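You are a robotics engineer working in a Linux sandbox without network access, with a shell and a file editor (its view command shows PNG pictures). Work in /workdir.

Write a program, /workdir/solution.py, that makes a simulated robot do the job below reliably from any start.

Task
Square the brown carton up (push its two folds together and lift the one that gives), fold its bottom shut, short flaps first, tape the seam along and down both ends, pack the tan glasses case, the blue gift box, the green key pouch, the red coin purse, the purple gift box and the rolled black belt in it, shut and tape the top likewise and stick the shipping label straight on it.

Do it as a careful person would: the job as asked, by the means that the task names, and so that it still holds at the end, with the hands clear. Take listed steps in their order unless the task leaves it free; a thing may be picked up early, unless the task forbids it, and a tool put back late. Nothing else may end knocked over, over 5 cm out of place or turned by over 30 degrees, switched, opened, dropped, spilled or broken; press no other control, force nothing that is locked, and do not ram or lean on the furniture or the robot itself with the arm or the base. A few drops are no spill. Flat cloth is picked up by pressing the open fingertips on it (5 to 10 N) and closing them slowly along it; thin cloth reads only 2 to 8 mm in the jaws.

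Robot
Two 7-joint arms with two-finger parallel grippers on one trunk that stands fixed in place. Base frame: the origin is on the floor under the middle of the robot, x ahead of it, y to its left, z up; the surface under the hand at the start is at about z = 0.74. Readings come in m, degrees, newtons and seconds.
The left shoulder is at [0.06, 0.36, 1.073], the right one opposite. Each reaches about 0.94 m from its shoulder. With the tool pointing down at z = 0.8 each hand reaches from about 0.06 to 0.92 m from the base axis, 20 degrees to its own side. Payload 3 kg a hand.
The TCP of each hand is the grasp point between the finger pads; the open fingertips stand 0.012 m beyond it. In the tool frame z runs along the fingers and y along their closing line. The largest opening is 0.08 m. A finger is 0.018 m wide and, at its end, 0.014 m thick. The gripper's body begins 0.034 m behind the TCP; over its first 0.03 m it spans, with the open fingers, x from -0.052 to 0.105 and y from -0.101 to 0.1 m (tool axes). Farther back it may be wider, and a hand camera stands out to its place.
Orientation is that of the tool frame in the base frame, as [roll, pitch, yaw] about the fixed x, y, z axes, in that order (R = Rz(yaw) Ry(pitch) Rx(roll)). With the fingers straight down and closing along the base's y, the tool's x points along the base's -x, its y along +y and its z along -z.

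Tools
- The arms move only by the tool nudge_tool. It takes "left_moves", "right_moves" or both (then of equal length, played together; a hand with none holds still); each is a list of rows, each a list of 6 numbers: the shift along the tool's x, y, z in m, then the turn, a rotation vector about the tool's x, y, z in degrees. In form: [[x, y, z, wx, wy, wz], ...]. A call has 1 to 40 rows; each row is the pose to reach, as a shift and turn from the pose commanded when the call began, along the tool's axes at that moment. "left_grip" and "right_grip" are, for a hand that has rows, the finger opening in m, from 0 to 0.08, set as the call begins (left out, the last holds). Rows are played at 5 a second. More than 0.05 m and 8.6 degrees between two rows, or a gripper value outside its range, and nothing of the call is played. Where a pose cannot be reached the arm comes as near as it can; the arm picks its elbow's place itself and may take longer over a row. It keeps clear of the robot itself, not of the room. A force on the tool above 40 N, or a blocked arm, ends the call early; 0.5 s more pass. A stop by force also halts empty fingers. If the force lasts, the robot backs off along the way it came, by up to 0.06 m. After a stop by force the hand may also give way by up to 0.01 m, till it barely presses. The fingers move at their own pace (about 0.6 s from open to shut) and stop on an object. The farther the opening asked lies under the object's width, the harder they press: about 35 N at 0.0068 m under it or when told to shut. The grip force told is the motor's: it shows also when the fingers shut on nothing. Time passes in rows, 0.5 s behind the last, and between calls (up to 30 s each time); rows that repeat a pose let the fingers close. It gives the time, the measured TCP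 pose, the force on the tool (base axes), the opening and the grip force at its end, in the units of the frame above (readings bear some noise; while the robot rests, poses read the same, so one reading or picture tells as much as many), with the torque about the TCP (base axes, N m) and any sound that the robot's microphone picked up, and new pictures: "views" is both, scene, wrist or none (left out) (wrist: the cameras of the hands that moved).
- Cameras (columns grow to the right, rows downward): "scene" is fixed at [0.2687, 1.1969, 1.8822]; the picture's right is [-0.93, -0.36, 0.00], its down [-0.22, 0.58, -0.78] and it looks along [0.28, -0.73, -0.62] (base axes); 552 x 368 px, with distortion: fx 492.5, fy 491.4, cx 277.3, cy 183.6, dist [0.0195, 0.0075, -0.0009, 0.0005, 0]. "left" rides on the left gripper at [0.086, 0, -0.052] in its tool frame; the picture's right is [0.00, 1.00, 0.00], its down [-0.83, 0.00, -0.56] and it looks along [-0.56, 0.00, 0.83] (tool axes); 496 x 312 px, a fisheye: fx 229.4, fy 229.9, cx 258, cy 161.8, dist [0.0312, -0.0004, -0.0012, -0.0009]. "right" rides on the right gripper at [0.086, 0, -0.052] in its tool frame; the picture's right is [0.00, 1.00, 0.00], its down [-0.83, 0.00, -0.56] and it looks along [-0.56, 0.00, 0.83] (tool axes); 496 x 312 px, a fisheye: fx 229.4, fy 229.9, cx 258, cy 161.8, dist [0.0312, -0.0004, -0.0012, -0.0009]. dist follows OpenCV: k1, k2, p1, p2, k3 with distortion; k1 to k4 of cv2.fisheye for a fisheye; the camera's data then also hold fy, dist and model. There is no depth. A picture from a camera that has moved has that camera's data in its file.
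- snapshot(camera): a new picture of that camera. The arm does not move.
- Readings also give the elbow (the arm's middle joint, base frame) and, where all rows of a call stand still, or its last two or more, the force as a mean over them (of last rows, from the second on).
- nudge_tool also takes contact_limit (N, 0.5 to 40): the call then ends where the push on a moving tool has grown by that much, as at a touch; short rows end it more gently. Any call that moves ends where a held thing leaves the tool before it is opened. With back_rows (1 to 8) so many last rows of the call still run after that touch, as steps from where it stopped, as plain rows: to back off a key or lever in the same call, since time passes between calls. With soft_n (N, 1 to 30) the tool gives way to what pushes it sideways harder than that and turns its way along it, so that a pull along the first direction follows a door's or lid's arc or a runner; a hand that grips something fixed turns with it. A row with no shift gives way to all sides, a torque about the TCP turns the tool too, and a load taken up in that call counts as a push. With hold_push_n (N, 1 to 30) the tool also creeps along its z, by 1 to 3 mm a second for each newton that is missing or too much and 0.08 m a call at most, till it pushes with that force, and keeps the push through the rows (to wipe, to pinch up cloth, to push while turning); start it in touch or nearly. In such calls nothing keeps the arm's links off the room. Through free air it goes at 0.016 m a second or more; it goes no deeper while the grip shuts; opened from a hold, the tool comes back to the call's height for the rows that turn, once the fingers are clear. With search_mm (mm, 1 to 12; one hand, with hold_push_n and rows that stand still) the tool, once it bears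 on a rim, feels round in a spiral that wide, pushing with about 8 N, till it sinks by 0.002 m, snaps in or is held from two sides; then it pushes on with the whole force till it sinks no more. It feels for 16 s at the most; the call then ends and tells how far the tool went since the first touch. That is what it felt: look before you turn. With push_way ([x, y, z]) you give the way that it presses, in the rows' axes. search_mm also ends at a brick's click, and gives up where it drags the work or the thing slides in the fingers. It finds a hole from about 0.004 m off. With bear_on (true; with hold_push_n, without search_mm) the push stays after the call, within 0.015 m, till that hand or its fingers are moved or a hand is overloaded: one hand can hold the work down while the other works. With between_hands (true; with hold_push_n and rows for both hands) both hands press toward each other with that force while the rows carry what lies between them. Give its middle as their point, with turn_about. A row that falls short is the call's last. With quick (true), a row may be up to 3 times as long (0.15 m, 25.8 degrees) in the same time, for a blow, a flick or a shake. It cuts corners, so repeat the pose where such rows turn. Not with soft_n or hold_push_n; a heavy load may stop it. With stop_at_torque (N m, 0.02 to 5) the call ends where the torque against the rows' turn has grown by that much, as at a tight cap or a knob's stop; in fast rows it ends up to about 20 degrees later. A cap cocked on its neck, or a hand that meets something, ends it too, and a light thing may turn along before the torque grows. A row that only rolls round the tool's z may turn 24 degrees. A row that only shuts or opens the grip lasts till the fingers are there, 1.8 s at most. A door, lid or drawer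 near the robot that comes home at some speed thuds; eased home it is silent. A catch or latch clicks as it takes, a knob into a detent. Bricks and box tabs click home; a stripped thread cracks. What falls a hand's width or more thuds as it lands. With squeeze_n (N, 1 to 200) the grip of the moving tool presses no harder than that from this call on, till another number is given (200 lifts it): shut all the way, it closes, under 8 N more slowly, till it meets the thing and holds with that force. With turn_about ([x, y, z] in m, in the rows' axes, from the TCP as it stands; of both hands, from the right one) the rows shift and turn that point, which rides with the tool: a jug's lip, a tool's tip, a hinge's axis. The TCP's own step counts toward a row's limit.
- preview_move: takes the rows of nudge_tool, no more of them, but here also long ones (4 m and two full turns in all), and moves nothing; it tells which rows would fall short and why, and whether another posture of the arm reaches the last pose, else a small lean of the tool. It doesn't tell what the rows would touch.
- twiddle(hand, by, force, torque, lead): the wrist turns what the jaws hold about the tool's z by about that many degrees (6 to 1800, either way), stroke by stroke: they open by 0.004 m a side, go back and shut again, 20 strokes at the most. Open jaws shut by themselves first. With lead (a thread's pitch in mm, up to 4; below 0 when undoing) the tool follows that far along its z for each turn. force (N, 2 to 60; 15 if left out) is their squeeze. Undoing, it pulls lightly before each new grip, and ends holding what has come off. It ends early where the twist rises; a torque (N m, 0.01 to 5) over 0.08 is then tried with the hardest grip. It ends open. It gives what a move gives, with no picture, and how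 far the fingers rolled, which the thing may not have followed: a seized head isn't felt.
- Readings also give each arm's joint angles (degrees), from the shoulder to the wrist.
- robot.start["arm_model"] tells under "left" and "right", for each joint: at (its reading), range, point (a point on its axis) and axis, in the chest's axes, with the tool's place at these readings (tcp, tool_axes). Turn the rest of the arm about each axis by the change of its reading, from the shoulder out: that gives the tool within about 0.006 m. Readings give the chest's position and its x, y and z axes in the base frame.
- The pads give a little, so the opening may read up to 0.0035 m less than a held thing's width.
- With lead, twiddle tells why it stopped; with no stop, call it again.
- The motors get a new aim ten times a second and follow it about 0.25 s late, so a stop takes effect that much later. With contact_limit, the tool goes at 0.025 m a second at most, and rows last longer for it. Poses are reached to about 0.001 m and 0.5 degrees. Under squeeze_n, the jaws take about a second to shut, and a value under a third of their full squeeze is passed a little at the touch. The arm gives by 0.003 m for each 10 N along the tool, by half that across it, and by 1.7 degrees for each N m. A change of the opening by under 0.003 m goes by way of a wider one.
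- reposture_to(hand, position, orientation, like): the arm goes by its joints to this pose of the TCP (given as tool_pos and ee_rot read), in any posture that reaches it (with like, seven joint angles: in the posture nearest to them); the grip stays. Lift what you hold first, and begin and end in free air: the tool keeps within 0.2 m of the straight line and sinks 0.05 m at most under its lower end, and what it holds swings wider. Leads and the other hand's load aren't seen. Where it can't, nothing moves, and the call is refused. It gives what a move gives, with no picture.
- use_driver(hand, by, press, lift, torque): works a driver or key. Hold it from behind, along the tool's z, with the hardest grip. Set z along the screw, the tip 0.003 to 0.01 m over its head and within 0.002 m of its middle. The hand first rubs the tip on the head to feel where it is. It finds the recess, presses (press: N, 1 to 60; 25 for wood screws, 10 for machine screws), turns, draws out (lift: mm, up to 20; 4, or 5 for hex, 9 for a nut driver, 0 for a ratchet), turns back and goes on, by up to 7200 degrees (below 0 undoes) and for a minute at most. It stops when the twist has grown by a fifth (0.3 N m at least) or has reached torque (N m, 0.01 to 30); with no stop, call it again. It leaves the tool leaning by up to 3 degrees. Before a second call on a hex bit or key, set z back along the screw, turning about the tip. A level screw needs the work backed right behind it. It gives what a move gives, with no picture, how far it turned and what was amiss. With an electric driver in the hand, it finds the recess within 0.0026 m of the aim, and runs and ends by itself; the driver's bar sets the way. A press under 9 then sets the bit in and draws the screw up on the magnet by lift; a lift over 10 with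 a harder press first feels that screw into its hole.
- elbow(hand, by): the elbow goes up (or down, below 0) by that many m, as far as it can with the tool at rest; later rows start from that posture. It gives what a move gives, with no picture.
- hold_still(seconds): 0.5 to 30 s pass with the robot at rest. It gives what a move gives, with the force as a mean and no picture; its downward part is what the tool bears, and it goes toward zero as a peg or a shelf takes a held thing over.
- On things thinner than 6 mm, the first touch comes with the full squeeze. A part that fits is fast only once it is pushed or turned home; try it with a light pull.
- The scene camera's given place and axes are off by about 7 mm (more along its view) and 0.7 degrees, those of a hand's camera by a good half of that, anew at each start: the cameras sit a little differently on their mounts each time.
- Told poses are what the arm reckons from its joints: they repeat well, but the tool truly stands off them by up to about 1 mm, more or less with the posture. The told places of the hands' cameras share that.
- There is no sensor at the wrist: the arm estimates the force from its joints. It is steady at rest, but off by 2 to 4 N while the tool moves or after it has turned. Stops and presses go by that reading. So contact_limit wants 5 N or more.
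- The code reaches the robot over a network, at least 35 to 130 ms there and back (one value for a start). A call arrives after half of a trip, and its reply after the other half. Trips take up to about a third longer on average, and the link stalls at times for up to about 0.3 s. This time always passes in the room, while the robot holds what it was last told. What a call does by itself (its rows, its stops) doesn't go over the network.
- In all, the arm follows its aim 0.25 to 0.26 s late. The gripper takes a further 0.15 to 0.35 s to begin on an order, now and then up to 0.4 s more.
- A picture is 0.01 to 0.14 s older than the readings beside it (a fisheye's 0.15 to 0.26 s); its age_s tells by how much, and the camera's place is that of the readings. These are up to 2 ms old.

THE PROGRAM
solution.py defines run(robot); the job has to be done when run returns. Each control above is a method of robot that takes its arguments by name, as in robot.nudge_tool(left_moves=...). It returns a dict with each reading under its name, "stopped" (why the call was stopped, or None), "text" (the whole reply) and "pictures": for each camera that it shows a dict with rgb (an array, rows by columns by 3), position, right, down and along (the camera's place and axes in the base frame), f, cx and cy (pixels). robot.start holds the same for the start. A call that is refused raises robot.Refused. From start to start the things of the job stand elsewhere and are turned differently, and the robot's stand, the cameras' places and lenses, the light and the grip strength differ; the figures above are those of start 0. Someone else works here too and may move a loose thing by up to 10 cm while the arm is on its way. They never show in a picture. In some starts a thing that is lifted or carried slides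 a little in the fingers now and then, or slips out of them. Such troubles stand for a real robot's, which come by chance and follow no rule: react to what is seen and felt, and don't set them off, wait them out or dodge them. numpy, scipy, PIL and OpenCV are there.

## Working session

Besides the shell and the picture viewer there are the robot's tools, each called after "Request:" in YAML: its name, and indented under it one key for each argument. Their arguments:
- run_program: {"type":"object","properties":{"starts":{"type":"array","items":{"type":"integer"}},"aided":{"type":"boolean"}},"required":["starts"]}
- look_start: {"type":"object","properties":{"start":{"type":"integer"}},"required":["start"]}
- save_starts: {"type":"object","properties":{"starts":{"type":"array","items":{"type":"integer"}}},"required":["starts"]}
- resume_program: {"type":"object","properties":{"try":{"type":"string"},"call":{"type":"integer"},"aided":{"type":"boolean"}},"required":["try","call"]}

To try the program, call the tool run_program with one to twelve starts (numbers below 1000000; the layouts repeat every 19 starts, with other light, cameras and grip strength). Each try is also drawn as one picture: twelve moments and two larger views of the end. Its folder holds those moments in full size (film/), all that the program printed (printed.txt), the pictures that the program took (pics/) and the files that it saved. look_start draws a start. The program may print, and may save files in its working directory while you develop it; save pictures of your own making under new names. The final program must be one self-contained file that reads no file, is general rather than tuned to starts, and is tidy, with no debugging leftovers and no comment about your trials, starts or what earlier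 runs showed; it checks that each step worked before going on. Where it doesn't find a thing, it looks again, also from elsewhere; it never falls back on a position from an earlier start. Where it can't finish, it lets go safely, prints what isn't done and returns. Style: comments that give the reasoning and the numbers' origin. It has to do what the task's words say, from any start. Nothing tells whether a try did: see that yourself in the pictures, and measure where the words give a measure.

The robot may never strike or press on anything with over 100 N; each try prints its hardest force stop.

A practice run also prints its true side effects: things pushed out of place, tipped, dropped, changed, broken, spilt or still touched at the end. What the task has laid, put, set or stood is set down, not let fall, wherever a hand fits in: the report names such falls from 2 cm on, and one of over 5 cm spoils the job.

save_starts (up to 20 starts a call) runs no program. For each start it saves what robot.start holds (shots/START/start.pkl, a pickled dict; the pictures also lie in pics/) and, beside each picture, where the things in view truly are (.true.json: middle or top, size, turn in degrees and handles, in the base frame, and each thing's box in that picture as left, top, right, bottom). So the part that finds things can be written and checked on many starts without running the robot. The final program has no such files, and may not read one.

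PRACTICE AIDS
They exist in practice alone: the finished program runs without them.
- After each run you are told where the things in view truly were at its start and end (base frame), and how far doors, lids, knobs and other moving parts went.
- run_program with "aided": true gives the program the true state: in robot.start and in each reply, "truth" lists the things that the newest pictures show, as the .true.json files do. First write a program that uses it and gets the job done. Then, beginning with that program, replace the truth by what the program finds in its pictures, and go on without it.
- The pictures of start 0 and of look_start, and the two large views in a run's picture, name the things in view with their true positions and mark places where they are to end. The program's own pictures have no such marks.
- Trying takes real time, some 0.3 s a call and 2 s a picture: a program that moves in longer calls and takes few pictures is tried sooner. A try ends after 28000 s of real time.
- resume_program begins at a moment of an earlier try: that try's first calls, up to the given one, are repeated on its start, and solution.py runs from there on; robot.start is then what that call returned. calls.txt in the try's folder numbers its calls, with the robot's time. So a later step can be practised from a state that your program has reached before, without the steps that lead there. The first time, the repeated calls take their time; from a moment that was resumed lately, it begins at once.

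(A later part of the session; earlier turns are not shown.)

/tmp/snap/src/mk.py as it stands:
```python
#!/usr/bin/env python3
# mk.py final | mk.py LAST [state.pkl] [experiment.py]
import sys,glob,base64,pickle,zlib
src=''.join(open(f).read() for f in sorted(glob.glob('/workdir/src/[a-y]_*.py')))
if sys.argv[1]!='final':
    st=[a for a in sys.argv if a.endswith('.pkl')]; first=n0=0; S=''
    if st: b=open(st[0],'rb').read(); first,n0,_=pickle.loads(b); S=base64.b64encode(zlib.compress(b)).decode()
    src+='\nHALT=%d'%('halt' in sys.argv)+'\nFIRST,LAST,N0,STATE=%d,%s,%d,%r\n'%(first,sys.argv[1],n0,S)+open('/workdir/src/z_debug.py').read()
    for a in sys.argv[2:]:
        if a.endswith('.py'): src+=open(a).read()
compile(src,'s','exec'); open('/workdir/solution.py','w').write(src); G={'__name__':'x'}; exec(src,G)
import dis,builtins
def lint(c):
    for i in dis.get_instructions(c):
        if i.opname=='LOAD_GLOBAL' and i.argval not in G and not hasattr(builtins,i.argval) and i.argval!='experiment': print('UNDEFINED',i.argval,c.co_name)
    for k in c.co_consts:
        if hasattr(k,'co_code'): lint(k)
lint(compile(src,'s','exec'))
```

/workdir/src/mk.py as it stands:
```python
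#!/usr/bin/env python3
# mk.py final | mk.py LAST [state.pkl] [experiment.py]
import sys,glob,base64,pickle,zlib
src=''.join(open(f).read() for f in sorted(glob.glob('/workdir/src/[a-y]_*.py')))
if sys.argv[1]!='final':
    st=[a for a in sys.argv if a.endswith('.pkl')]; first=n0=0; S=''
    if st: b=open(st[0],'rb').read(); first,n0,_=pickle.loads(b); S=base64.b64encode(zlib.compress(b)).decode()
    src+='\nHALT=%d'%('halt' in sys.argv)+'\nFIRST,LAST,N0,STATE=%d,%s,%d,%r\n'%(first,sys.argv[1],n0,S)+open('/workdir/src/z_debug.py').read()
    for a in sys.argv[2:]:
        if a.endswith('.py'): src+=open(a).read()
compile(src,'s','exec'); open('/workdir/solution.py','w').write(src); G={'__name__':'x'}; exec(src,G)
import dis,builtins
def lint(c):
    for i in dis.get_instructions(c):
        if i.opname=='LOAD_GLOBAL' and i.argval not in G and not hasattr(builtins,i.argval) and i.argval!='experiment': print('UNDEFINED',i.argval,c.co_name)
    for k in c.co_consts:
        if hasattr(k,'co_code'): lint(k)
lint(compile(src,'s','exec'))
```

Request:
run_program:
  starts: [317,318,320,321,322,327]
  aided: true

```text
start 317: the program ran to its end; ended at 644 s after 247 calls; force stops 0; side effects: none; picture: runs/076_start317/film.png
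truly, at the start (base frame, m): brown carton middle [0.74, 0.131, 0.742], turned -94.0 degrees; tan glasses case middle [0.641, 0.493, 0.756], turned 31.0 degrees; brown carton inside top [0.696, 0.134, 0.828], turned -94.0 degrees; blue gift box middle [0.716, -0.388, 0.751], turned -26.0 degrees; green key pouch middle [0.584, -0.386, 0.751], turned 49.0 degrees; red coin purse middle [0.695, 0.333, 0.752], turned -156.0 degrees; purple gift box middle [0.837, -0.381, 0.754], turned 169.0 degrees; rolled black belt middle [0.59, 0.314, 0.755], turned -162.0 degrees; shipping label middle [0.821, 0.357, 0.815], turned -82.0 degrees; red tape gun middle [0.718, -0.228, 0.769], turned -10.0 degrees; brown carton left bottom flap middle [0.653, 0.172, 0.749], turned to 0.0 degrees (shut 90.0, open 0.0); brown carton right bottom flap middle [0.637, -0.067, 0.745], turned to -0.0 degrees (shut 90.0, open 0.0); brown carton back wall middle [0.729, -0.038, 0.752], turned to 178.0 degrees (shut 90.0, open 0.0); brown carton back bottom flap middle [0.635, -0.032, 0.752], turned to 0.0 degrees (shut 90.0, open 0.0); brown carton front bottom flap middle [0.646, 0.137, 0.742], turned to 0.0 degrees (shut 90.0, open 0.0); brown carton back top flap middle [0.823, -0.044, 0.752], turned to 0.0 degrees (shut 90.0, open 0.0)
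truly, at the end (base frame, m): brown carton middle [0.624, -0.07, 0.876], turned -13.0 degrees; tan glasses case middle [0.641, 0.493, 0.756], turned 31.0 degrees; brown carton inside top [0.643, 0.015, 0.921], turned -13.0 degrees; blue gift box middle [0.649, -0.467, 0.751], turned -65.0 degrees; green key pouch middle [0.584, -0.386, 0.751], turned 49.0 degrees; red coin purse middle [0.695, 0.333, 0.752], turned -156.0 degrees; purple gift box middle [0.837, -0.381, 0.754], turned 169.0 degrees; rolled black belt middle [0.592, 0.374, 0.755], turned -162.0 degrees; shipping label middle [0.821, 0.357, 0.815], turned -82.0 degrees; brown carton back bottom flap middle [0.662, 0.064, 0.953], turned to 52.9 degrees (shut 90.0, open 0.0); brown carton back wall middle [0.669, 0.098, 0.876], turned to 92.3 degrees (shut 90.0, open 0.0); brown carton front bottom flap middle [0.632, -0.036, 0.953], turned to 52.8 degrees (shut 90.0, open 0.0); brown carton left bottom flap middle [0.57, 0.03, 0.923], turned to 90.9 degrees (shut 90.0, open 0.0); brown carton left wall middle [0.528, 0.042, 0.876], turned to 87.7 degrees (shut 90.0, open 0.0); label feeder middle [0.847, 0.36, 0.777], turned -82.0 degrees; brown carton back top flap middle [0.669, 0.097, 0.783], turned to 1.4 degrees (shut 90.0, open 0.0)
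truly, parts that move: brown carton left bottom flap turns from 90 (shut) to 0 (open) degrees: 0 at the start, 0 to 149.6 on the way, 90.9 at the end; brown carton right bottom flap turns from 90 (shut) to 0 (open) degrees: -0 at the start, -0 to 150.1 on the way, 91.2 at the end; brown carton back wall turns from 90 (shut) to 0 (open) degrees: 178 at the start, 47.8 to 178 on the way, 92.3 at the end; brown carton back bottom flap turns from 90 (shut) to 0 (open) degrees: 0 at the start, 0 to 89.4 on the way, 52.9 at the end; brown carton front bottom flap turns from 90 (shut) to 0 (open) degrees: 0 at the start, 0 to 89.3 on the way, 52.8 at the end; brown carton back top flap turns from 90 (shut) to 0 (open) degrees: 0 at the start, 0 to 1.6 on the way, 1.4 at the end; brown carton left wall turns from 90 (shut) to 0 (open) degrees: 2 at the start, 2 to 132.2 on the way, 87.7 at the end; brown carton left top flap turns from 90 (shut) to 0 (open) degrees: 0 at the start, 0 to 0 on the way, -0 at the end

start 318: the program ran to its end; ended at 542 s after 201 calls; force stops 0; side effects: none; picture: runs/076_start318/film.png
truly, at the start (base frame, m): brown carton middle [0.722, 0.219, 0.742], turned -99.0 degrees; tan glasses case middle [0.595, 0.487, 0.756], turned 85.0 degrees; brown carton inside top [0.678, 0.226, 0.828], turned -99.0 degrees; blue gift box middle [0.69, -0.403, 0.751], turned 49.0 degrees; green key pouch middle [0.643, -0.31, 0.751], turned 1.0 degrees; red coin purse middle [0.733, 0.552, 0.752], turned -172.0 degrees; purple gift box middle [0.82, -0.335, 0.754], turned 39.0 degrees; rolled black belt middle [0.715, 0.412, 0.755], turned 70.0 degrees; shipping label middle [0.856, 0.486, 0.815], turned -108.0 degrees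; brown carton right bottom flap middle [0.602, 0.03, 0.745], turned to -0.0 degrees (shut 90.0, open 0.0); brown carton back bottom flap middle [0.603, 0.065, 0.752], turned to 0.0 degrees (shut 90.0, open 0.0); brown carton back wall middle [0.696, 0.051, 0.752], turned to 178.0 degrees (shut 90.0, open 0.0); red tape gun middle [0.73, -0.196, 0.769], turned 5.0 degrees; brown carton back top flap middle [0.789, 0.037, 0.752], turned to 0.0 degrees (shut 90.0, open 0.0); brown carton front bottom flap middle [0.629, 0.233, 0.742], turned to 0.0 degrees (shut 90.0, open 0.0); brown carton left bottom flap middle [0.638, 0.267, 0.749], turned to 0.0 degrees (shut 90.0, open 0.0)
truly, at the end (base frame, m): brown carton middle [0.622, -0.038, 0.876], turned -12.0 degrees; tan glasses case middle [0.595, 0.487, 0.756], turned 85.0 degrees; brown carton inside top [0.639, 0.047, 0.921], turned -12.0 degrees; blue gift box middle [0.69, -0.403, 0.751], turned 49.0 degrees; green key pouch middle [0.643, -0.31, 0.751], turned 1.0 degrees; red coin purse middle [0.733, 0.552, 0.752], turned -172.0 degrees; purple gift box middle [0.836, -0.353, 0.754], turned 34.0 degrees; rolled black belt middle [0.715, 0.412, 0.755], turned 70.0 degrees; shipping label middle [0.856, 0.486, 0.815], turned -108.0 degrees; brown carton back bottom flap middle [0.656, 0.097, 0.953], turned to 52.9 degrees (shut 90.0, open 0.0); brown carton back wall middle [0.663, 0.131, 0.876], turned to 92.3 degrees (shut 90.0, open 0.0); brown carton left bottom flap middle [0.565, 0.061, 0.923], turned to 90.5 degrees (shut 90.0, open 0.0); brown carton left wall middle [0.523, 0.071, 0.876], turned to 87.7 degrees (shut 90.0, open 0.0); brown carton front bottom flap middle [0.629, -0.004, 0.953],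 turned to 52.5 degrees (shut 90.0, open 0.0); brown carton back top flap middle [0.663, 0.129, 0.783], turned to 2.0 degrees (shut 90.0, open 0.0); brown carton left top flap middle [0.523, 0.071, 0.787], turned to -0.0 degrees (shut 90.0, open 0.0)
truly, parts that move: brown carton right bottom flap turns from 90 (shut) to 0 (open) degrees: -0 at the start, -0 to 149 on the way, 90.7 at the end; brown carton back bottom flap turns from 90 (shut) to 0 (open) degrees: 0 at the start, 0 to 89.5 on the way, 52.9 at the end; brown carton back wall turns from 90 (shut) to 0 (open) degrees: 178 at the start, 47.7 to 178 on the way, 92.3 at the end; brown carton back top flap turns from 90 (shut) to 0 (open) degrees: 0 at the start, 0 to 2 on the way, 2 at the end; brown carton front bottom flap turns from 90 (shut) to 0 (open) degrees: 0 at the start, 0 to 88.9 on the way, 52.5 at the end; brown carton left bottom flap turns from 90 (shut) to 0 (open) degrees: 0 at the start, 0 to 148.7 on the way, 90.5 at the end; brown carton left wall turns from 90 (shut) to 0 (open) degrees: 2 at the start, 2 to 132.3 on the way, 87.7 at the end; brown carton front top flap turns from 90 (shut) to 0 (open) degrees: 0 at the start, 0 to 0.9 on the way, 0.8 at the end

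start 320: the program ran to its end; ended at 533 s after 198 calls; force stops 0; side effects: none; picture: runs/076_start320/film.png
truly, at the start (base frame, m): brown carton middle [0.669, 0.104, 0.742], turned -92.0 degrees; tan glasses case middle [0.71, 0.363, 0.756], turned -109.0 degrees; brown carton inside top [0.624, 0.106, 0.828], turned -92.0 degrees; blue gift box middle [0.634, -0.452, 0.751], turned 81.0 degrees; green key pouch middle [0.746, -0.416, 0.751], turned -7.0 degrees; red coin purse middle [0.595, 0.32, 0.752], turned -87.0 degrees; purple gift box middle [0.917, -0.451, 0.754], turned -139.0 degrees; rolled black belt middle [0.601, 0.54, 0.755], turned -67.0 degrees; shipping label middle [0.83, 0.424, 0.815], turned -101.0 degrees; brown carton back bottom flap middle [0.57, -0.063, 0.752], turned to 0.0 degrees (shut 90.0, open 0.0); brown carton back wall middle [0.664, -0.065, 0.752], turned to 178.0 degrees (shut 90.0, open 0.0); red tape gun middle [0.777, -0.269, 0.769], turned 7.0 degrees; brown carton back top flap middle [0.758, -0.068, 0.752], turned to 0.0 degrees (shut 90.0, open 0.0); brown carton left bottom flap middle [0.58, 0.142, 0.749], turned to 0.0 degrees (shut 90.0, open 0.0); brown carton left wall middle [0.67, 0.139, 0.749], turned to 2.0 degrees (shut 90.0, open 0.0); brown carton front bottom flap middle [0.575, 0.107, 0.742], turned to 0.0 degrees (shut 90.0, open 0.0)
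truly, at the end (base frame, m): brown carton middle [0.624, -0.081, 0.876], turned -13.0 degrees; tan glasses case middle [0.71, 0.363, 0.756], turned -109.0 degrees; brown carton inside top [0.644, 0.003, 0.921], turned -13.0 degrees; blue gift box middle [0.634, -0.452, 0.751], turned 81.0 degrees; green key pouch middle [0.746, -0.416, 0.751], turned -7.0 degrees; red coin purse middle [0.595, 0.32, 0.752], turned -87.0 degrees; purple gift box middle [0.917, -0.451, 0.754], turned -139.0 degrees; rolled black belt middle [0.601, 0.54, 0.755], turned -67.0 degrees; shipping label middle [0.83, 0.424, 0.815], turned -101.0 degrees; brown carton front bottom flap middle [0.632, -0.048, 0.953], turned to 52.6 degrees (shut 90.0, open 0.0); brown carton back bottom flap middle [0.662, 0.053, 0.953], turned to 52.5 degrees (shut 90.0, open 0.0); brown carton back wall middle [0.67, 0.086, 0.876], turned to 92.3 degrees (shut 90.0, open 0.0); brown carton left bottom flap middle [0.57, 0.019, 0.922], turned to 91.5 degrees (shut 90.0, open 0.0); brown carton left wall middle [0.528, 0.03, 0.876], turned to 87.7 degrees (shut 90.0, open 0.0); label feeder middle [0.855, 0.419, 0.777], turned -101.0 degrees; brown carton front top flap middle [0.625, -0.081, 0.783], turned to 1.2 degrees (shut 90.0, open 0.0)
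truly, parts that move: brown carton back bottom flap turns from 90 (shut) to 0 (open) degrees: 0 at the start, 0 to 88.9 on the way, 52.5 at the end; brown carton back wall turns from 90 (shut) to 0 (open) degrees: 178 at the start, 47.6 to 178 on the way, 92.3 at the end; brown carton back top flap turns from 90 (shut) to 0 (open) degrees: 0 at the start, 0 to 1.7 on the way, 1.5 at the end; brown carton left bottom flap turns from 90 (shut) to 0 (open) degrees: 0 at the start, 0 to 150.2 on the way, 91.5 at the end; brown carton left wall turns from 90 (shut) to 0 (open) degrees: 2 at the start, 2 to 132.4 on the way, 87.7 at the end; brown carton front bottom flap turns from 90 (shut) to 0 (open) degrees: 0 at the start, 0 to 88.9 on the way, 52.6 at the end; brown carton front top flap turns from 90 (shut) to 0 (open) degrees: 0 at the start, 0 to 1.2 on the way, 1.2 at the end; brown carton left top flap turns from 90 (shut) to 0 (open) degrees: 0 at the start, 0 to 0 on the way, -0 at the end

start 321: the program ran to its end; ended at 588 s after 211 calls; force stops 0; side effects: none; picture: runs/076_start321/film.png
truly, at the start (base frame, m): brown carton middle [0.707, 0.202, 0.742], turned -95.0 degrees; tan glasses case middle [0.674, 0.571, 0.756], turned -76.0 degrees; brown carton inside top [0.662, 0.206, 0.828], turned -95.0 degrees; blue gift box middle [0.893, -0.335, 0.751], turned 131.0 degrees; green key pouch middle [0.629, -0.357, 0.751], turned 39.0 degrees; red coin purse middle [0.938, 0.274, 0.752], turned -107.0 degrees; purple gift box middle [0.747, -0.323, 0.754], turned -83.0 degrees; rolled black belt middle [0.69, 0.435, 0.755], turned -145.0 degrees; shipping label middle [0.857, 0.453, 0.815], turned -75.0 degrees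; red tape gun middle [0.797, -0.169, 0.769], turned -4.0 degrees; brown carton right bottom flap middle [0.599, 0.005, 0.745], turned to -0.0 degrees (shut 90.0, open 0.0); brown carton left bottom flap middle [0.62, 0.245, 0.749], turned to 0.0 degrees (shut 90.0, open 0.0); brown carton back wall middle [0.692, 0.033, 0.752], turned to 178.0 degrees (shut 90.0, open 0.0); brown carton back bottom flap middle [0.599, 0.041, 0.752], turned to 0.0 degrees (shut 90.0, open 0.0); brown carton front bottom flap middle [0.613, 0.21, 0.742], turned to 0.0 degrees (shut 90.0, open 0.0); brown carton back top flap middle [0.786, 0.024, 0.752], turned to 0.0 degrees (shut 90.0, open 0.0)
truly, at the end (base frame, m): brown carton middle [0.622, -0.032, 0.876], turned -12.0 degrees; tan glasses case middle [0.674, 0.571, 0.756], turned -76.0 degrees; brown carton inside top [0.639, 0.053, 0.921], turned -12.0 degrees; blue gift box middle [0.893, -0.335, 0.751], turned 131.0 degrees; green key pouch middle [0.629, -0.357, 0.751], turned 39.0 degrees; red coin purse middle [0.814, 0.275, 0.752], turned -106.0 degrees; purple gift box middle [0.747, -0.323, 0.754], turned -83.0 degrees; rolled black belt middle [0.69, 0.435, 0.755], turned -145.0 degrees; shipping label middle [0.857, 0.453, 0.815], turned -75.0 degrees; brown carton back bottom flap middle [0.656, 0.103, 0.953], turned to 52.9 degrees (shut 90.0, open 0.0); brown carton back wall middle [0.663, 0.136, 0.876], turned to 92.3 degrees (shut 90.0, open 0.0); brown carton left bottom flap middle [0.565, 0.066, 0.923], turned to 90.6 degrees (shut 90.0, open 0.0); brown carton left wall middle [0.523, 0.077, 0.876], turned to 87.7 degrees (shut 90.0, open 0.0); brown carton back top flap middle [0.663, 0.136, 0.783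], turned to 1.1 degrees (shut 90.0, open 0.0); brown carton front bottom flap middle [0.629, 0.001, 0.953], turned to 52.9 degrees (shut 90.0, open 0.0); brown carton left top flap middle [0.523, 0.077, 0.787], turned to -0.0 degrees (shut 90.0, open 0.0)
truly, parts that move: brown carton right bottom flap turns from 90 (shut) to 0 (open) degrees: -0 at the start, -0 to 149.8 on the way, 91.2 at the end; brown carton left bottom flap turns from 90 (shut) to 0 (open) degrees: 0 at the start, 0 to 148.8 on the way, 90.6 at the end; brown carton back wall turns from 90 (shut) to 0 (open) degrees: 178 at the start, 48.1 to 178 on the way, 92.3 at the end; brown carton back bottom flap turns from 90 (shut) to 0 (open) degrees: 0 at the start, 0 to 89.5 on the way, 52.9 at the end; brown carton front bottom flap turns from 90 (shut) to 0 (open) degrees: 0 at the start, 0 to 89.4 on the way, 52.9 at the end; brown carton back top flap turns from 90 (shut) to 0 (open) degrees: 0 at the start, 0 to 1.7 on the way, 1.1 at the end; brown carton left wall turns from 90 (shut) to 0 (open) degrees: 2 at the start, 2 to 131.9 on the way, 87.7 at the end; brown carton front top flap turns from 90 (shut) to 0 (open) degrees: 0 at the start, 0 to 1.3 on the way, 1.3 at the end

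start 322: the program ran to its end; ended at 553 s after 212 calls; force stops 0; side effects: none; picture: runs/076_start322/film.png
truly, at the start (base frame, m): brown carton middle [0.738, 0.085, 0.742], turned -90.0 degrees; tan glasses case middle [0.811, 0.472, 0.756], turned -163.0 degrees; brown carton inside top [0.693, 0.085, 0.828], turned -90.0 degrees; blue gift box middle [0.788, -0.481, 0.751], turned 73.0 degrees; green key pouch middle [0.625, -0.495, 0.751], turned 34.0 degrees; red coin purse middle [0.627, 0.459, 0.752], turned -164.0 degrees; purple gift box middle [0.894, -0.499, 0.754], turned -22.0 degrees; rolled black belt middle [0.625, 0.331, 0.755], turned 91.0 degrees; shipping label middle [0.848, 0.35, 0.815], turned -90.0 degrees; red tape gun middle [0.752, -0.3, 0.769], turned 0.0 degrees; brown carton back bottom flap middle [0.644, -0.085, 0.752], turned to 0.0 degrees (shut 90.0, open 0.0); brown carton back wall middle [0.738, -0.085, 0.752], turned to 178.0 degrees (shut 90.0, open 0.0); brown carton left bottom flap middle [0.648, 0.12, 0.749], turned to 0.0 degrees (shut 90.0, open 0.0); brown carton front bottom flap middle [0.644, 0.085, 0.742], turned to 0.0 degrees (shut 90.0, open 0.0); brown carton back top flap middle [0.832, -0.085, 0.752], turned to 0.0 degrees (shut 90.0, open 0.0); brown carton left wall middle [0.738, 0.12, 0.749], turned to 2.0 degrees (shut 90.0, open 0.0)
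truly, at the end (base frame, m): brown carton middle [0.621, -0.086, 0.876], turned -13.0 degrees; tan glasses case middle [0.811, 0.472, 0.756], turned -163.0 degrees; brown carton inside top [0.641, -0.001, 0.921], turned -13.0 degrees; blue gift box middle [0.788, -0.481, 0.751], turned 73.0 degrees; green key pouch middle [0.625, -0.495, 0.751], turned 34.0 degrees; red coin purse middle [0.627, 0.459, 0.752], turned -164.0 degrees; purple gift box middle [0.894, -0.499, 0.754], turned -22.0 degrees; rolled black belt middle [0.625, 0.331, 0.755], turned 91.0 degrees; shipping label middle [0.848, 0.35, 0.815], turned -90.0 degrees; brown carton front bottom flap middle [0.629, -0.052, 0.953], turned to 52.5 degrees (shut 90.0, open 0.0); brown carton back bottom flap middle [0.659, 0.048, 0.953], turned to 52.6 degrees (shut 90.0, open 0.0); brown carton back wall middle [0.667, 0.082, 0.876], turned to 92.3 degrees (shut 90.0, open 0.0); brown carton left bottom flap middle [0.567, 0.015, 0.923], turned to 90.9 degrees (shut 90.0, open 0.0); brown carton left wall middle [0.526, 0.026, 0.876], turned to 87.7 degrees (shut 90.0, open 0.0); brown carton front top flap middle [0.621, -0.085, 0.783], turned to 0.9 degrees (shut 90.0, open 0.0); brown carton right bottom flap middle [0.721, -0.018, 0.922], turned to 91.1 degrees (shut 90.0, open 0.0)
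truly, parts that move: brown carton back bottom flap turns from 90 (shut) to 0 (open) degrees: 0 at the start, 0 to 89.1 on the way, 52.6 at the end; brown carton back wall turns from 90 (shut) to 0 (open) degrees: 178 at the start, 48.9 to 178 on the way, 92.3 at the end; brown carton left bottom flap turns from 90 (shut) to 0 (open) degrees: 0 at the start, 0 to 149.4 on the way, 90.9 at the end; brown carton front bottom flap turns from 90 (shut) to 0 (open) degrees: 0 at the start, -0.3 to 88.8 on the way, 52.5 at the end; brown carton back top flap turns from 90 (shut) to 0 (open) degrees: 0 at the start, 0 to 1.7 on the way, 1.7 at the end; brown carton left wall turns from 90 (shut) to 0 (open) degrees: 2 at the start, 2 to 131.1 on the way, 87.7 at the end; brown carton left top flap turns from 90 (shut) to 0 (open) degrees: 0 at the start, 0 to 0 on the way, -0 at the end; brown carton right bottom flap turns from 90 (shut) to 0 (open) degrees: -0 at the start, -0 to 149.6 on the way, 91.1 at the end

start 327: the program ran to its end; ended at 681 s after 235 calls; force stops 0; side effects: none; picture: runs/076_start327/film.png
truly, at the start (base frame, m): brown carton middle [0.652, 0.251, 0.742], turned -68.0 degrees; tan glasses case middle [0.719, 0.694, 0.756], turned -99.0 degrees; brown carton inside top [0.61, 0.234, 0.828], turned -68.0 degrees; blue gift box middle [0.772, -0.292, 0.751], turned 25.0 degrees; green key pouch middle [0.603, -0.247, 0.751], turned -114.0 degrees; red coin purse middle [0.626, 0.457, 0.752], turned 143.0 degrees; purple gift box middle [0.926, -0.238, 0.754], turned 44.0 degrees; rolled black belt middle [0.87, 0.68, 0.755], turned 101.0 degrees; shipping label middle [0.839, 0.538, 0.815], turned -97.0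 degrees; red tape gun middle [0.755, -0.088, 0.769], turned -8.0 degrees; brown carton back bottom flap middle [0.629, 0.058, 0.752], turned to 0.0 degrees (shut 90.0, open 0.0); brown carton back wall middle [0.716, 0.093, 0.752], turned to 178.0 degrees (shut 90.0, open 0.0); brown carton left bottom flap middle [0.555, 0.249, 0.749], turned to 0.0 degrees (shut 90.0, open 0.0); brown carton back top flap middle [0.803, 0.129, 0.752], turned to 0.0 degrees (shut 90.0, open 0.0); brown carton left wall middle [0.638, 0.283, 0.749], turned to 2.0 degrees (shut 90.0, open 0.0); brown carton front bottom flap middle [0.565, 0.215, 0.742], turned to 0.0 degrees (shut 90.0, open 0.0)
truly, at the end (base frame, m): brown carton middle [0.607, 0.079, 0.876], turned -8.0 degrees; tan glasses case middle [0.719, 0.694, 0.756], turned -99.0 degrees; blue gift box middle [0.772, -0.292, 0.751], turned 25.0 degrees; green key pouch middle [0.603, -0.247, 0.751], turned -114.0 degrees; red coin purse middle [0.644, 0.523, 0.752], turned 142.0 degrees; purple gift box middle [0.926, -0.238, 0.754], turned 44.0 degrees; rolled black belt middle [0.87, 0.68, 0.755], turned 101.0 degrees; shipping label middle [0.839, 0.538, 0.815], turned -97.0 degrees; brown carton back bottom flap middle [0.632, 0.216, 0.953], turned to 53.2 degrees (shut 90.0, open 0.0); brown carton back wall middle [0.636, 0.251, 0.876], turned to 92.3 degrees (shut 90.0, open 0.0); brown carton left bottom flap middle [0.543, 0.174, 0.922], turned to 91.6 degrees (shut 90.0, open 0.0); brown carton left wall middle [0.501, 0.182, 0.876], turned to 87.7 degrees (shut 90.0, open 0.0); brown carton front bottom flap middle [0.611, 0.114, 0.953], turned to 53.2 degrees (shut 90.0, open 0.0); brown carton right bottom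 flap middle [0.7, 0.156, 0.923], turned to 90.6 degrees (shut 90.0, open 0.0); brown carton back top flap middle [0.636, 0.249, 0.783], turned to 1.6 degrees (shut 90.0, open 0.0); brown carton right wall middle [0.742, 0.149, 0.876], turned to 87.7 degrees (shut 90.0, open 0.0)
truly, parts that move: brown carton back bottom flap turns from 90 (shut) to 0 (open) degrees: 0 at the start, 0 to 90.1 on the way, 53.2 at the end; brown carton back wall turns from 90 (shut) to 0 (open) degrees: 178 at the start, 47.8 to 178 on the way, 92.3 at the end; brown carton left bottom flap turns from 90 (shut) to 0 (open) degrees: 0 at the start, 0 to 150.6 on the way, 91.6 at the end; brown carton back top flap turns from 90 (shut) to 0 (open) degrees: 0 at the start, 0 to 1.7 on the way, 1.6 at the end; brown carton left wall turns from 90 (shut) to 0 (open) degrees: 2 at the start, 2 to 132.2 on the way, 87.7 at the end; brown carton front bottom flap turns from 90 (shut) to 0 (open) degrees: 0 at the start, -0.1 to 90 on the way, 53.2 at the end; brown carton left top flap turns from 90 (shut) to 0 (open) degrees: 0 at the start, 0 to 0 on the way, 0 at the end; brown carton front top flap turns from 90 (shut) to 0 (open) degrees: 0 at the start, 0 to 1.3 on the way, 0.7 at the end
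```

```bash
cd /workdir; src/mk.py final; for r in runs/076*; do echo "== $r"; sed -n '/^STEP 7/,$p' $r/log.txt | grep -E '^(droop|TAPE|Not done|EXC|DROP|GUN|slid [1-9]|Trying|LOC tape)' | sed 's/Trying to tape the bottom/T/' | cut -c1-110; done; cat v/plan1.txt | tail -n +4 | cut -c1-150
```

```text
== runs/076_start317
LOC tape (681 -239 -9.7) off 0 f0.96
DROP side pitch 89
slid 50
T: the tape gun has slid in the fingers.
slid 50
LOC tape (688 -240 -8.6) off 8 f0.95
DROP 0.55 pitch 7
T: test slip.
GUN {'centre': [0.644, -0.256, 0.769], 'size': [0.307, 0.125, 0.058], 'yaw': -30.0, 'tilt': 0}
LOC tape (605 -253 -29.9) off 1 f0.97
DROP 0.8 pitch 71
T: the load slipped out of the fingers.
GUN {'centre': [0.863, -0.059, 0.789], 'size': [0.307, 0.125, 0.058], 'yaw': -76.0, 'tilt': 90}
T: not seen on the table: tape gun.
GUN {'centre': [0.863, -0.059, 0.789], 'size': [0.307, 0.125, 0.058], 'yaw': -76.0, 'tilt': 90}
T: not seen on the table: tape gun.
GUN {'centre': [0.863, -0.059, 0.789], 'size': [0.307, 0.125, 0.058], 'yaw': -76.0, 'tilt': 90}
T: not seen on the table: tape gun.
GUN {'centre': [0.863, -0.059, 0.789], 'size': [0.307, 0.125, 0.058], 'yaw': -76.0, 'tilt': 90}
T: not seen on the table: tape gun.
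Not done: tape the bottom
== runs/076_start318
LOC tape (698 -216 5.4) off 1 f0.94
DROP 1.0 pitch 64
T: test slip.
GUN {'centre': [0.911, -0.231, 0.78], 'size': [0.307, 0.125, 0.058], 'yaw': -149.0, 'tilt': 165}
T: not seen on the table: tape gun.
GUN {'centre': [0.911, -0.231, 0.78], 'size': [0.307, 0.125, 0.058], 'yaw': -149.0, 'tilt': 165}
T: not seen on the table: tape gun.
GUN {'centre': [0.911, -0.231, 0.78], 'size': [0.307, 0.125, 0.058], 'yaw': -149.0, 'tilt': 165}
T: not seen on the table: tape gun.
GUN {'centre': [0.911, -0.231, 0.78], 'size': [0.307, 0.125, 0.058], 'yaw': -149.0, 'tilt': 165}
T: not seen on the table: tape gun.
GUN {'centre': [0.911, -0.231, 0.78], 'size': [0.307, 0.125, 0.058], 'yaw': -149.0, 'tilt': 165}
T: not seen on the table: tape gun.
GUN {'centre': [0.911, -0.231, 0.78], 'size': [0.307, 0.125, 0.058], 'yaw': -149.0, 'tilt': 165}
T: not seen on the table: tape gun.
Not done: tape the bottom
== runs/076_start320
LOC tape (744 -291 7.9) off 1 f0.97
DROP 0.45 pitch -2
T: test slip.
GUN {'centre': [0.807, -0.189, 0.786], 'size': [0.307, 0.125, 0.058], 'yaw': -5.0, 'tilt': 90}
T: not seen on the table: tape gun.
GUN {'centre': [0.807, -0.189, 0.786], 'size': [0.307, 0.125, 0.058], 'yaw': -5.0, 'tilt': 90}
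T: not seen on the table: tape gun.
GUN {'centre': [0.807, -0.189, 0.786], 'size': [0.307, 0.125, 0.058], 'yaw': -5.0, 'tilt': 90}
T: not seen on the table: tape gun.
GUN {'centre': [0.807, -0.189, 0.786], 'size': [0.307, 0.125, 0.058], 'yaw': -5.0, 'tilt': 90}
T: not seen on the table: tape gun.
GUN {'centre': [0.807, -0.189, 0.786], 'size': [0.307, 0.125, 0.058], 'yaw': -5.0, 'tilt': 90}
T: not seen on the table: tape gun.
GUN {'centre': [0.807, -0.189, 0.786], 'size': [0.307, 0.125, 0.058], 'yaw': -5.0, 'tilt': 90}
T: not seen on the table: tape gun.
Not done: tape the bottom
== runs/076_start321
LOC tape (762 -184 -3.2) off 0 f0.96
DROP 0.95 pitch 57
T: test slip.
GUN {'centre': [0.803, -0.169, 0.769], 'size': [0.307, 0.125, 0.058], 'yaw': -4.0, 'tilt': 0}
T: not seen on the table: tape gun.
GUN {'centre': [0.803, -0.169, 0.769], 'size': [0.307, 0.125, 0.058], 'yaw': -4.0, 'tilt': 0}
T: not seen on the table: tape gun.
GUN {'centre': [0.803, -0.169, 0.769], 'size': [0.307, 0.125, 0.058], 'yaw': -4.0, 'tilt': 0}
T: not seen on the table: tape gun.
GUN {'centre': [0.803, -0.169, 0.769], 'size': [0.307, 0.125, 0.058], 'yaw': -4.0, 'tilt': 0}
T: not seen on the table: tape gun.
GUN {'centre': [0.803, -0.169, 0.769], 'size': [0.307, 0.125, 0.058], 'yaw': -4.0, 'tilt': 0}
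T: not seen on the table: tape gun.
GUN {'centre': [0.803, -0.169, 0.769], 'size': [0.307, 0.125, 0.058], 'yaw': -4.0, 'tilt': 0}
T: not seen on the table: tape gun.
Not done: tape the bottom
== runs/076_start322
LOC tape (717 -317 0.5) off 3 f0.97
DROP 0.5 pitch 2
T: test slip.
GUN {'centre': [0.718, -0.288, 0.769], 'size': [0.307, 0.125, 0.058], 'yaw': -32.0, 'tilt': 0}
LOC tape (680 -284 -31.5) off 2 f0.97
DROP 0.7 pitch 43
T: test slip.
GUN {'centre': [0.724, -0.292, 0.769], 'size': [0.307, 0.125, 0.058], 'yaw': -32.0, 'tilt': 0}
T: not seen on the table: tape gun.
GUN {'centre': [0.724, -0.292, 0.769], 'size': [0.307, 0.125, 0.058], 'yaw': -32.0, 'tilt': 0}
T: not seen on the table: tape gun.
GUN {'centre': [0.724, -0.292, 0.769], 'size': [0.307, 0.125, 0.058], 'yaw': -32.0, 'tilt': 0}
T: not seen on the table: tape gun.
GUN {'centre': [0.724, -0.292, 0.769], 'size': [0.307, 0.125, 0.058], 'yaw': -32.0, 'tilt': 0}
T: not seen on the table: tape gun.
GUN {'centre': [0.724, -0.292, 0.769], 'size': [0.307, 0.125, 0.058], 'yaw': -32.0, 'tilt': 0}
T: not seen on the table: tape gun.
Not done: tape the bottom
== runs/076_start327
LOC tape (719 -101 -7.1) off 1 f0.97
DROP side pitch 89
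slid 48
T: the tape gun has slid in the fingers.
slid 49
LOC tape (723 -101 -6.5) off 5 f0.97
DROP 0.88 pitch 47
T: test slip.
GUN {'centre': [0.764, -0.089, 0.769], 'size': [0.307, 0.125, 0.058], 'yaw': -7.0, 'tilt': 0}
T: a hand could not reach its pose.
T: a hand could not reach its pose.
T: a hand could not reach its pose.
T: a hand could not reach its pose.
T: a hand could not reach its pose.
Not done: tape the bottom
390 failed 3 time 15.5 shifts 2.90
```

```bash
cd /workdir; ls; ls src; wc -l src/*.py; ls runs | tail -20
```

```text
dev
keep
pics
runs
shots
solution.py
src
start0
v
a_geometry.py
b_things.py
c_vision.py
d_arms.py
e_motions.py
f_plan.py
g_bench.py
h_job.py
mk.py
z_debug.py
   124 src/a_geometry.py
   132 src/b_things.py
   248 src/c_vision.py
   213 src/d_arms.py
   152 src/e_motions.py
   318 src/f_plan.py
   190 src/g_bench.py
   840 src/h_job.py
    18 src/mk.py
   125 src/z_debug.py
  2360 total
073_start313
074_start308
075_start314
075_start315
075_start316
075_start317
075_start318
075_start319
075_start320
075_start321
075_start322
075_start323
075_start327
075_start332
076_start317
076_start318
076_start320
076_start321
076_start322
076_start327
```

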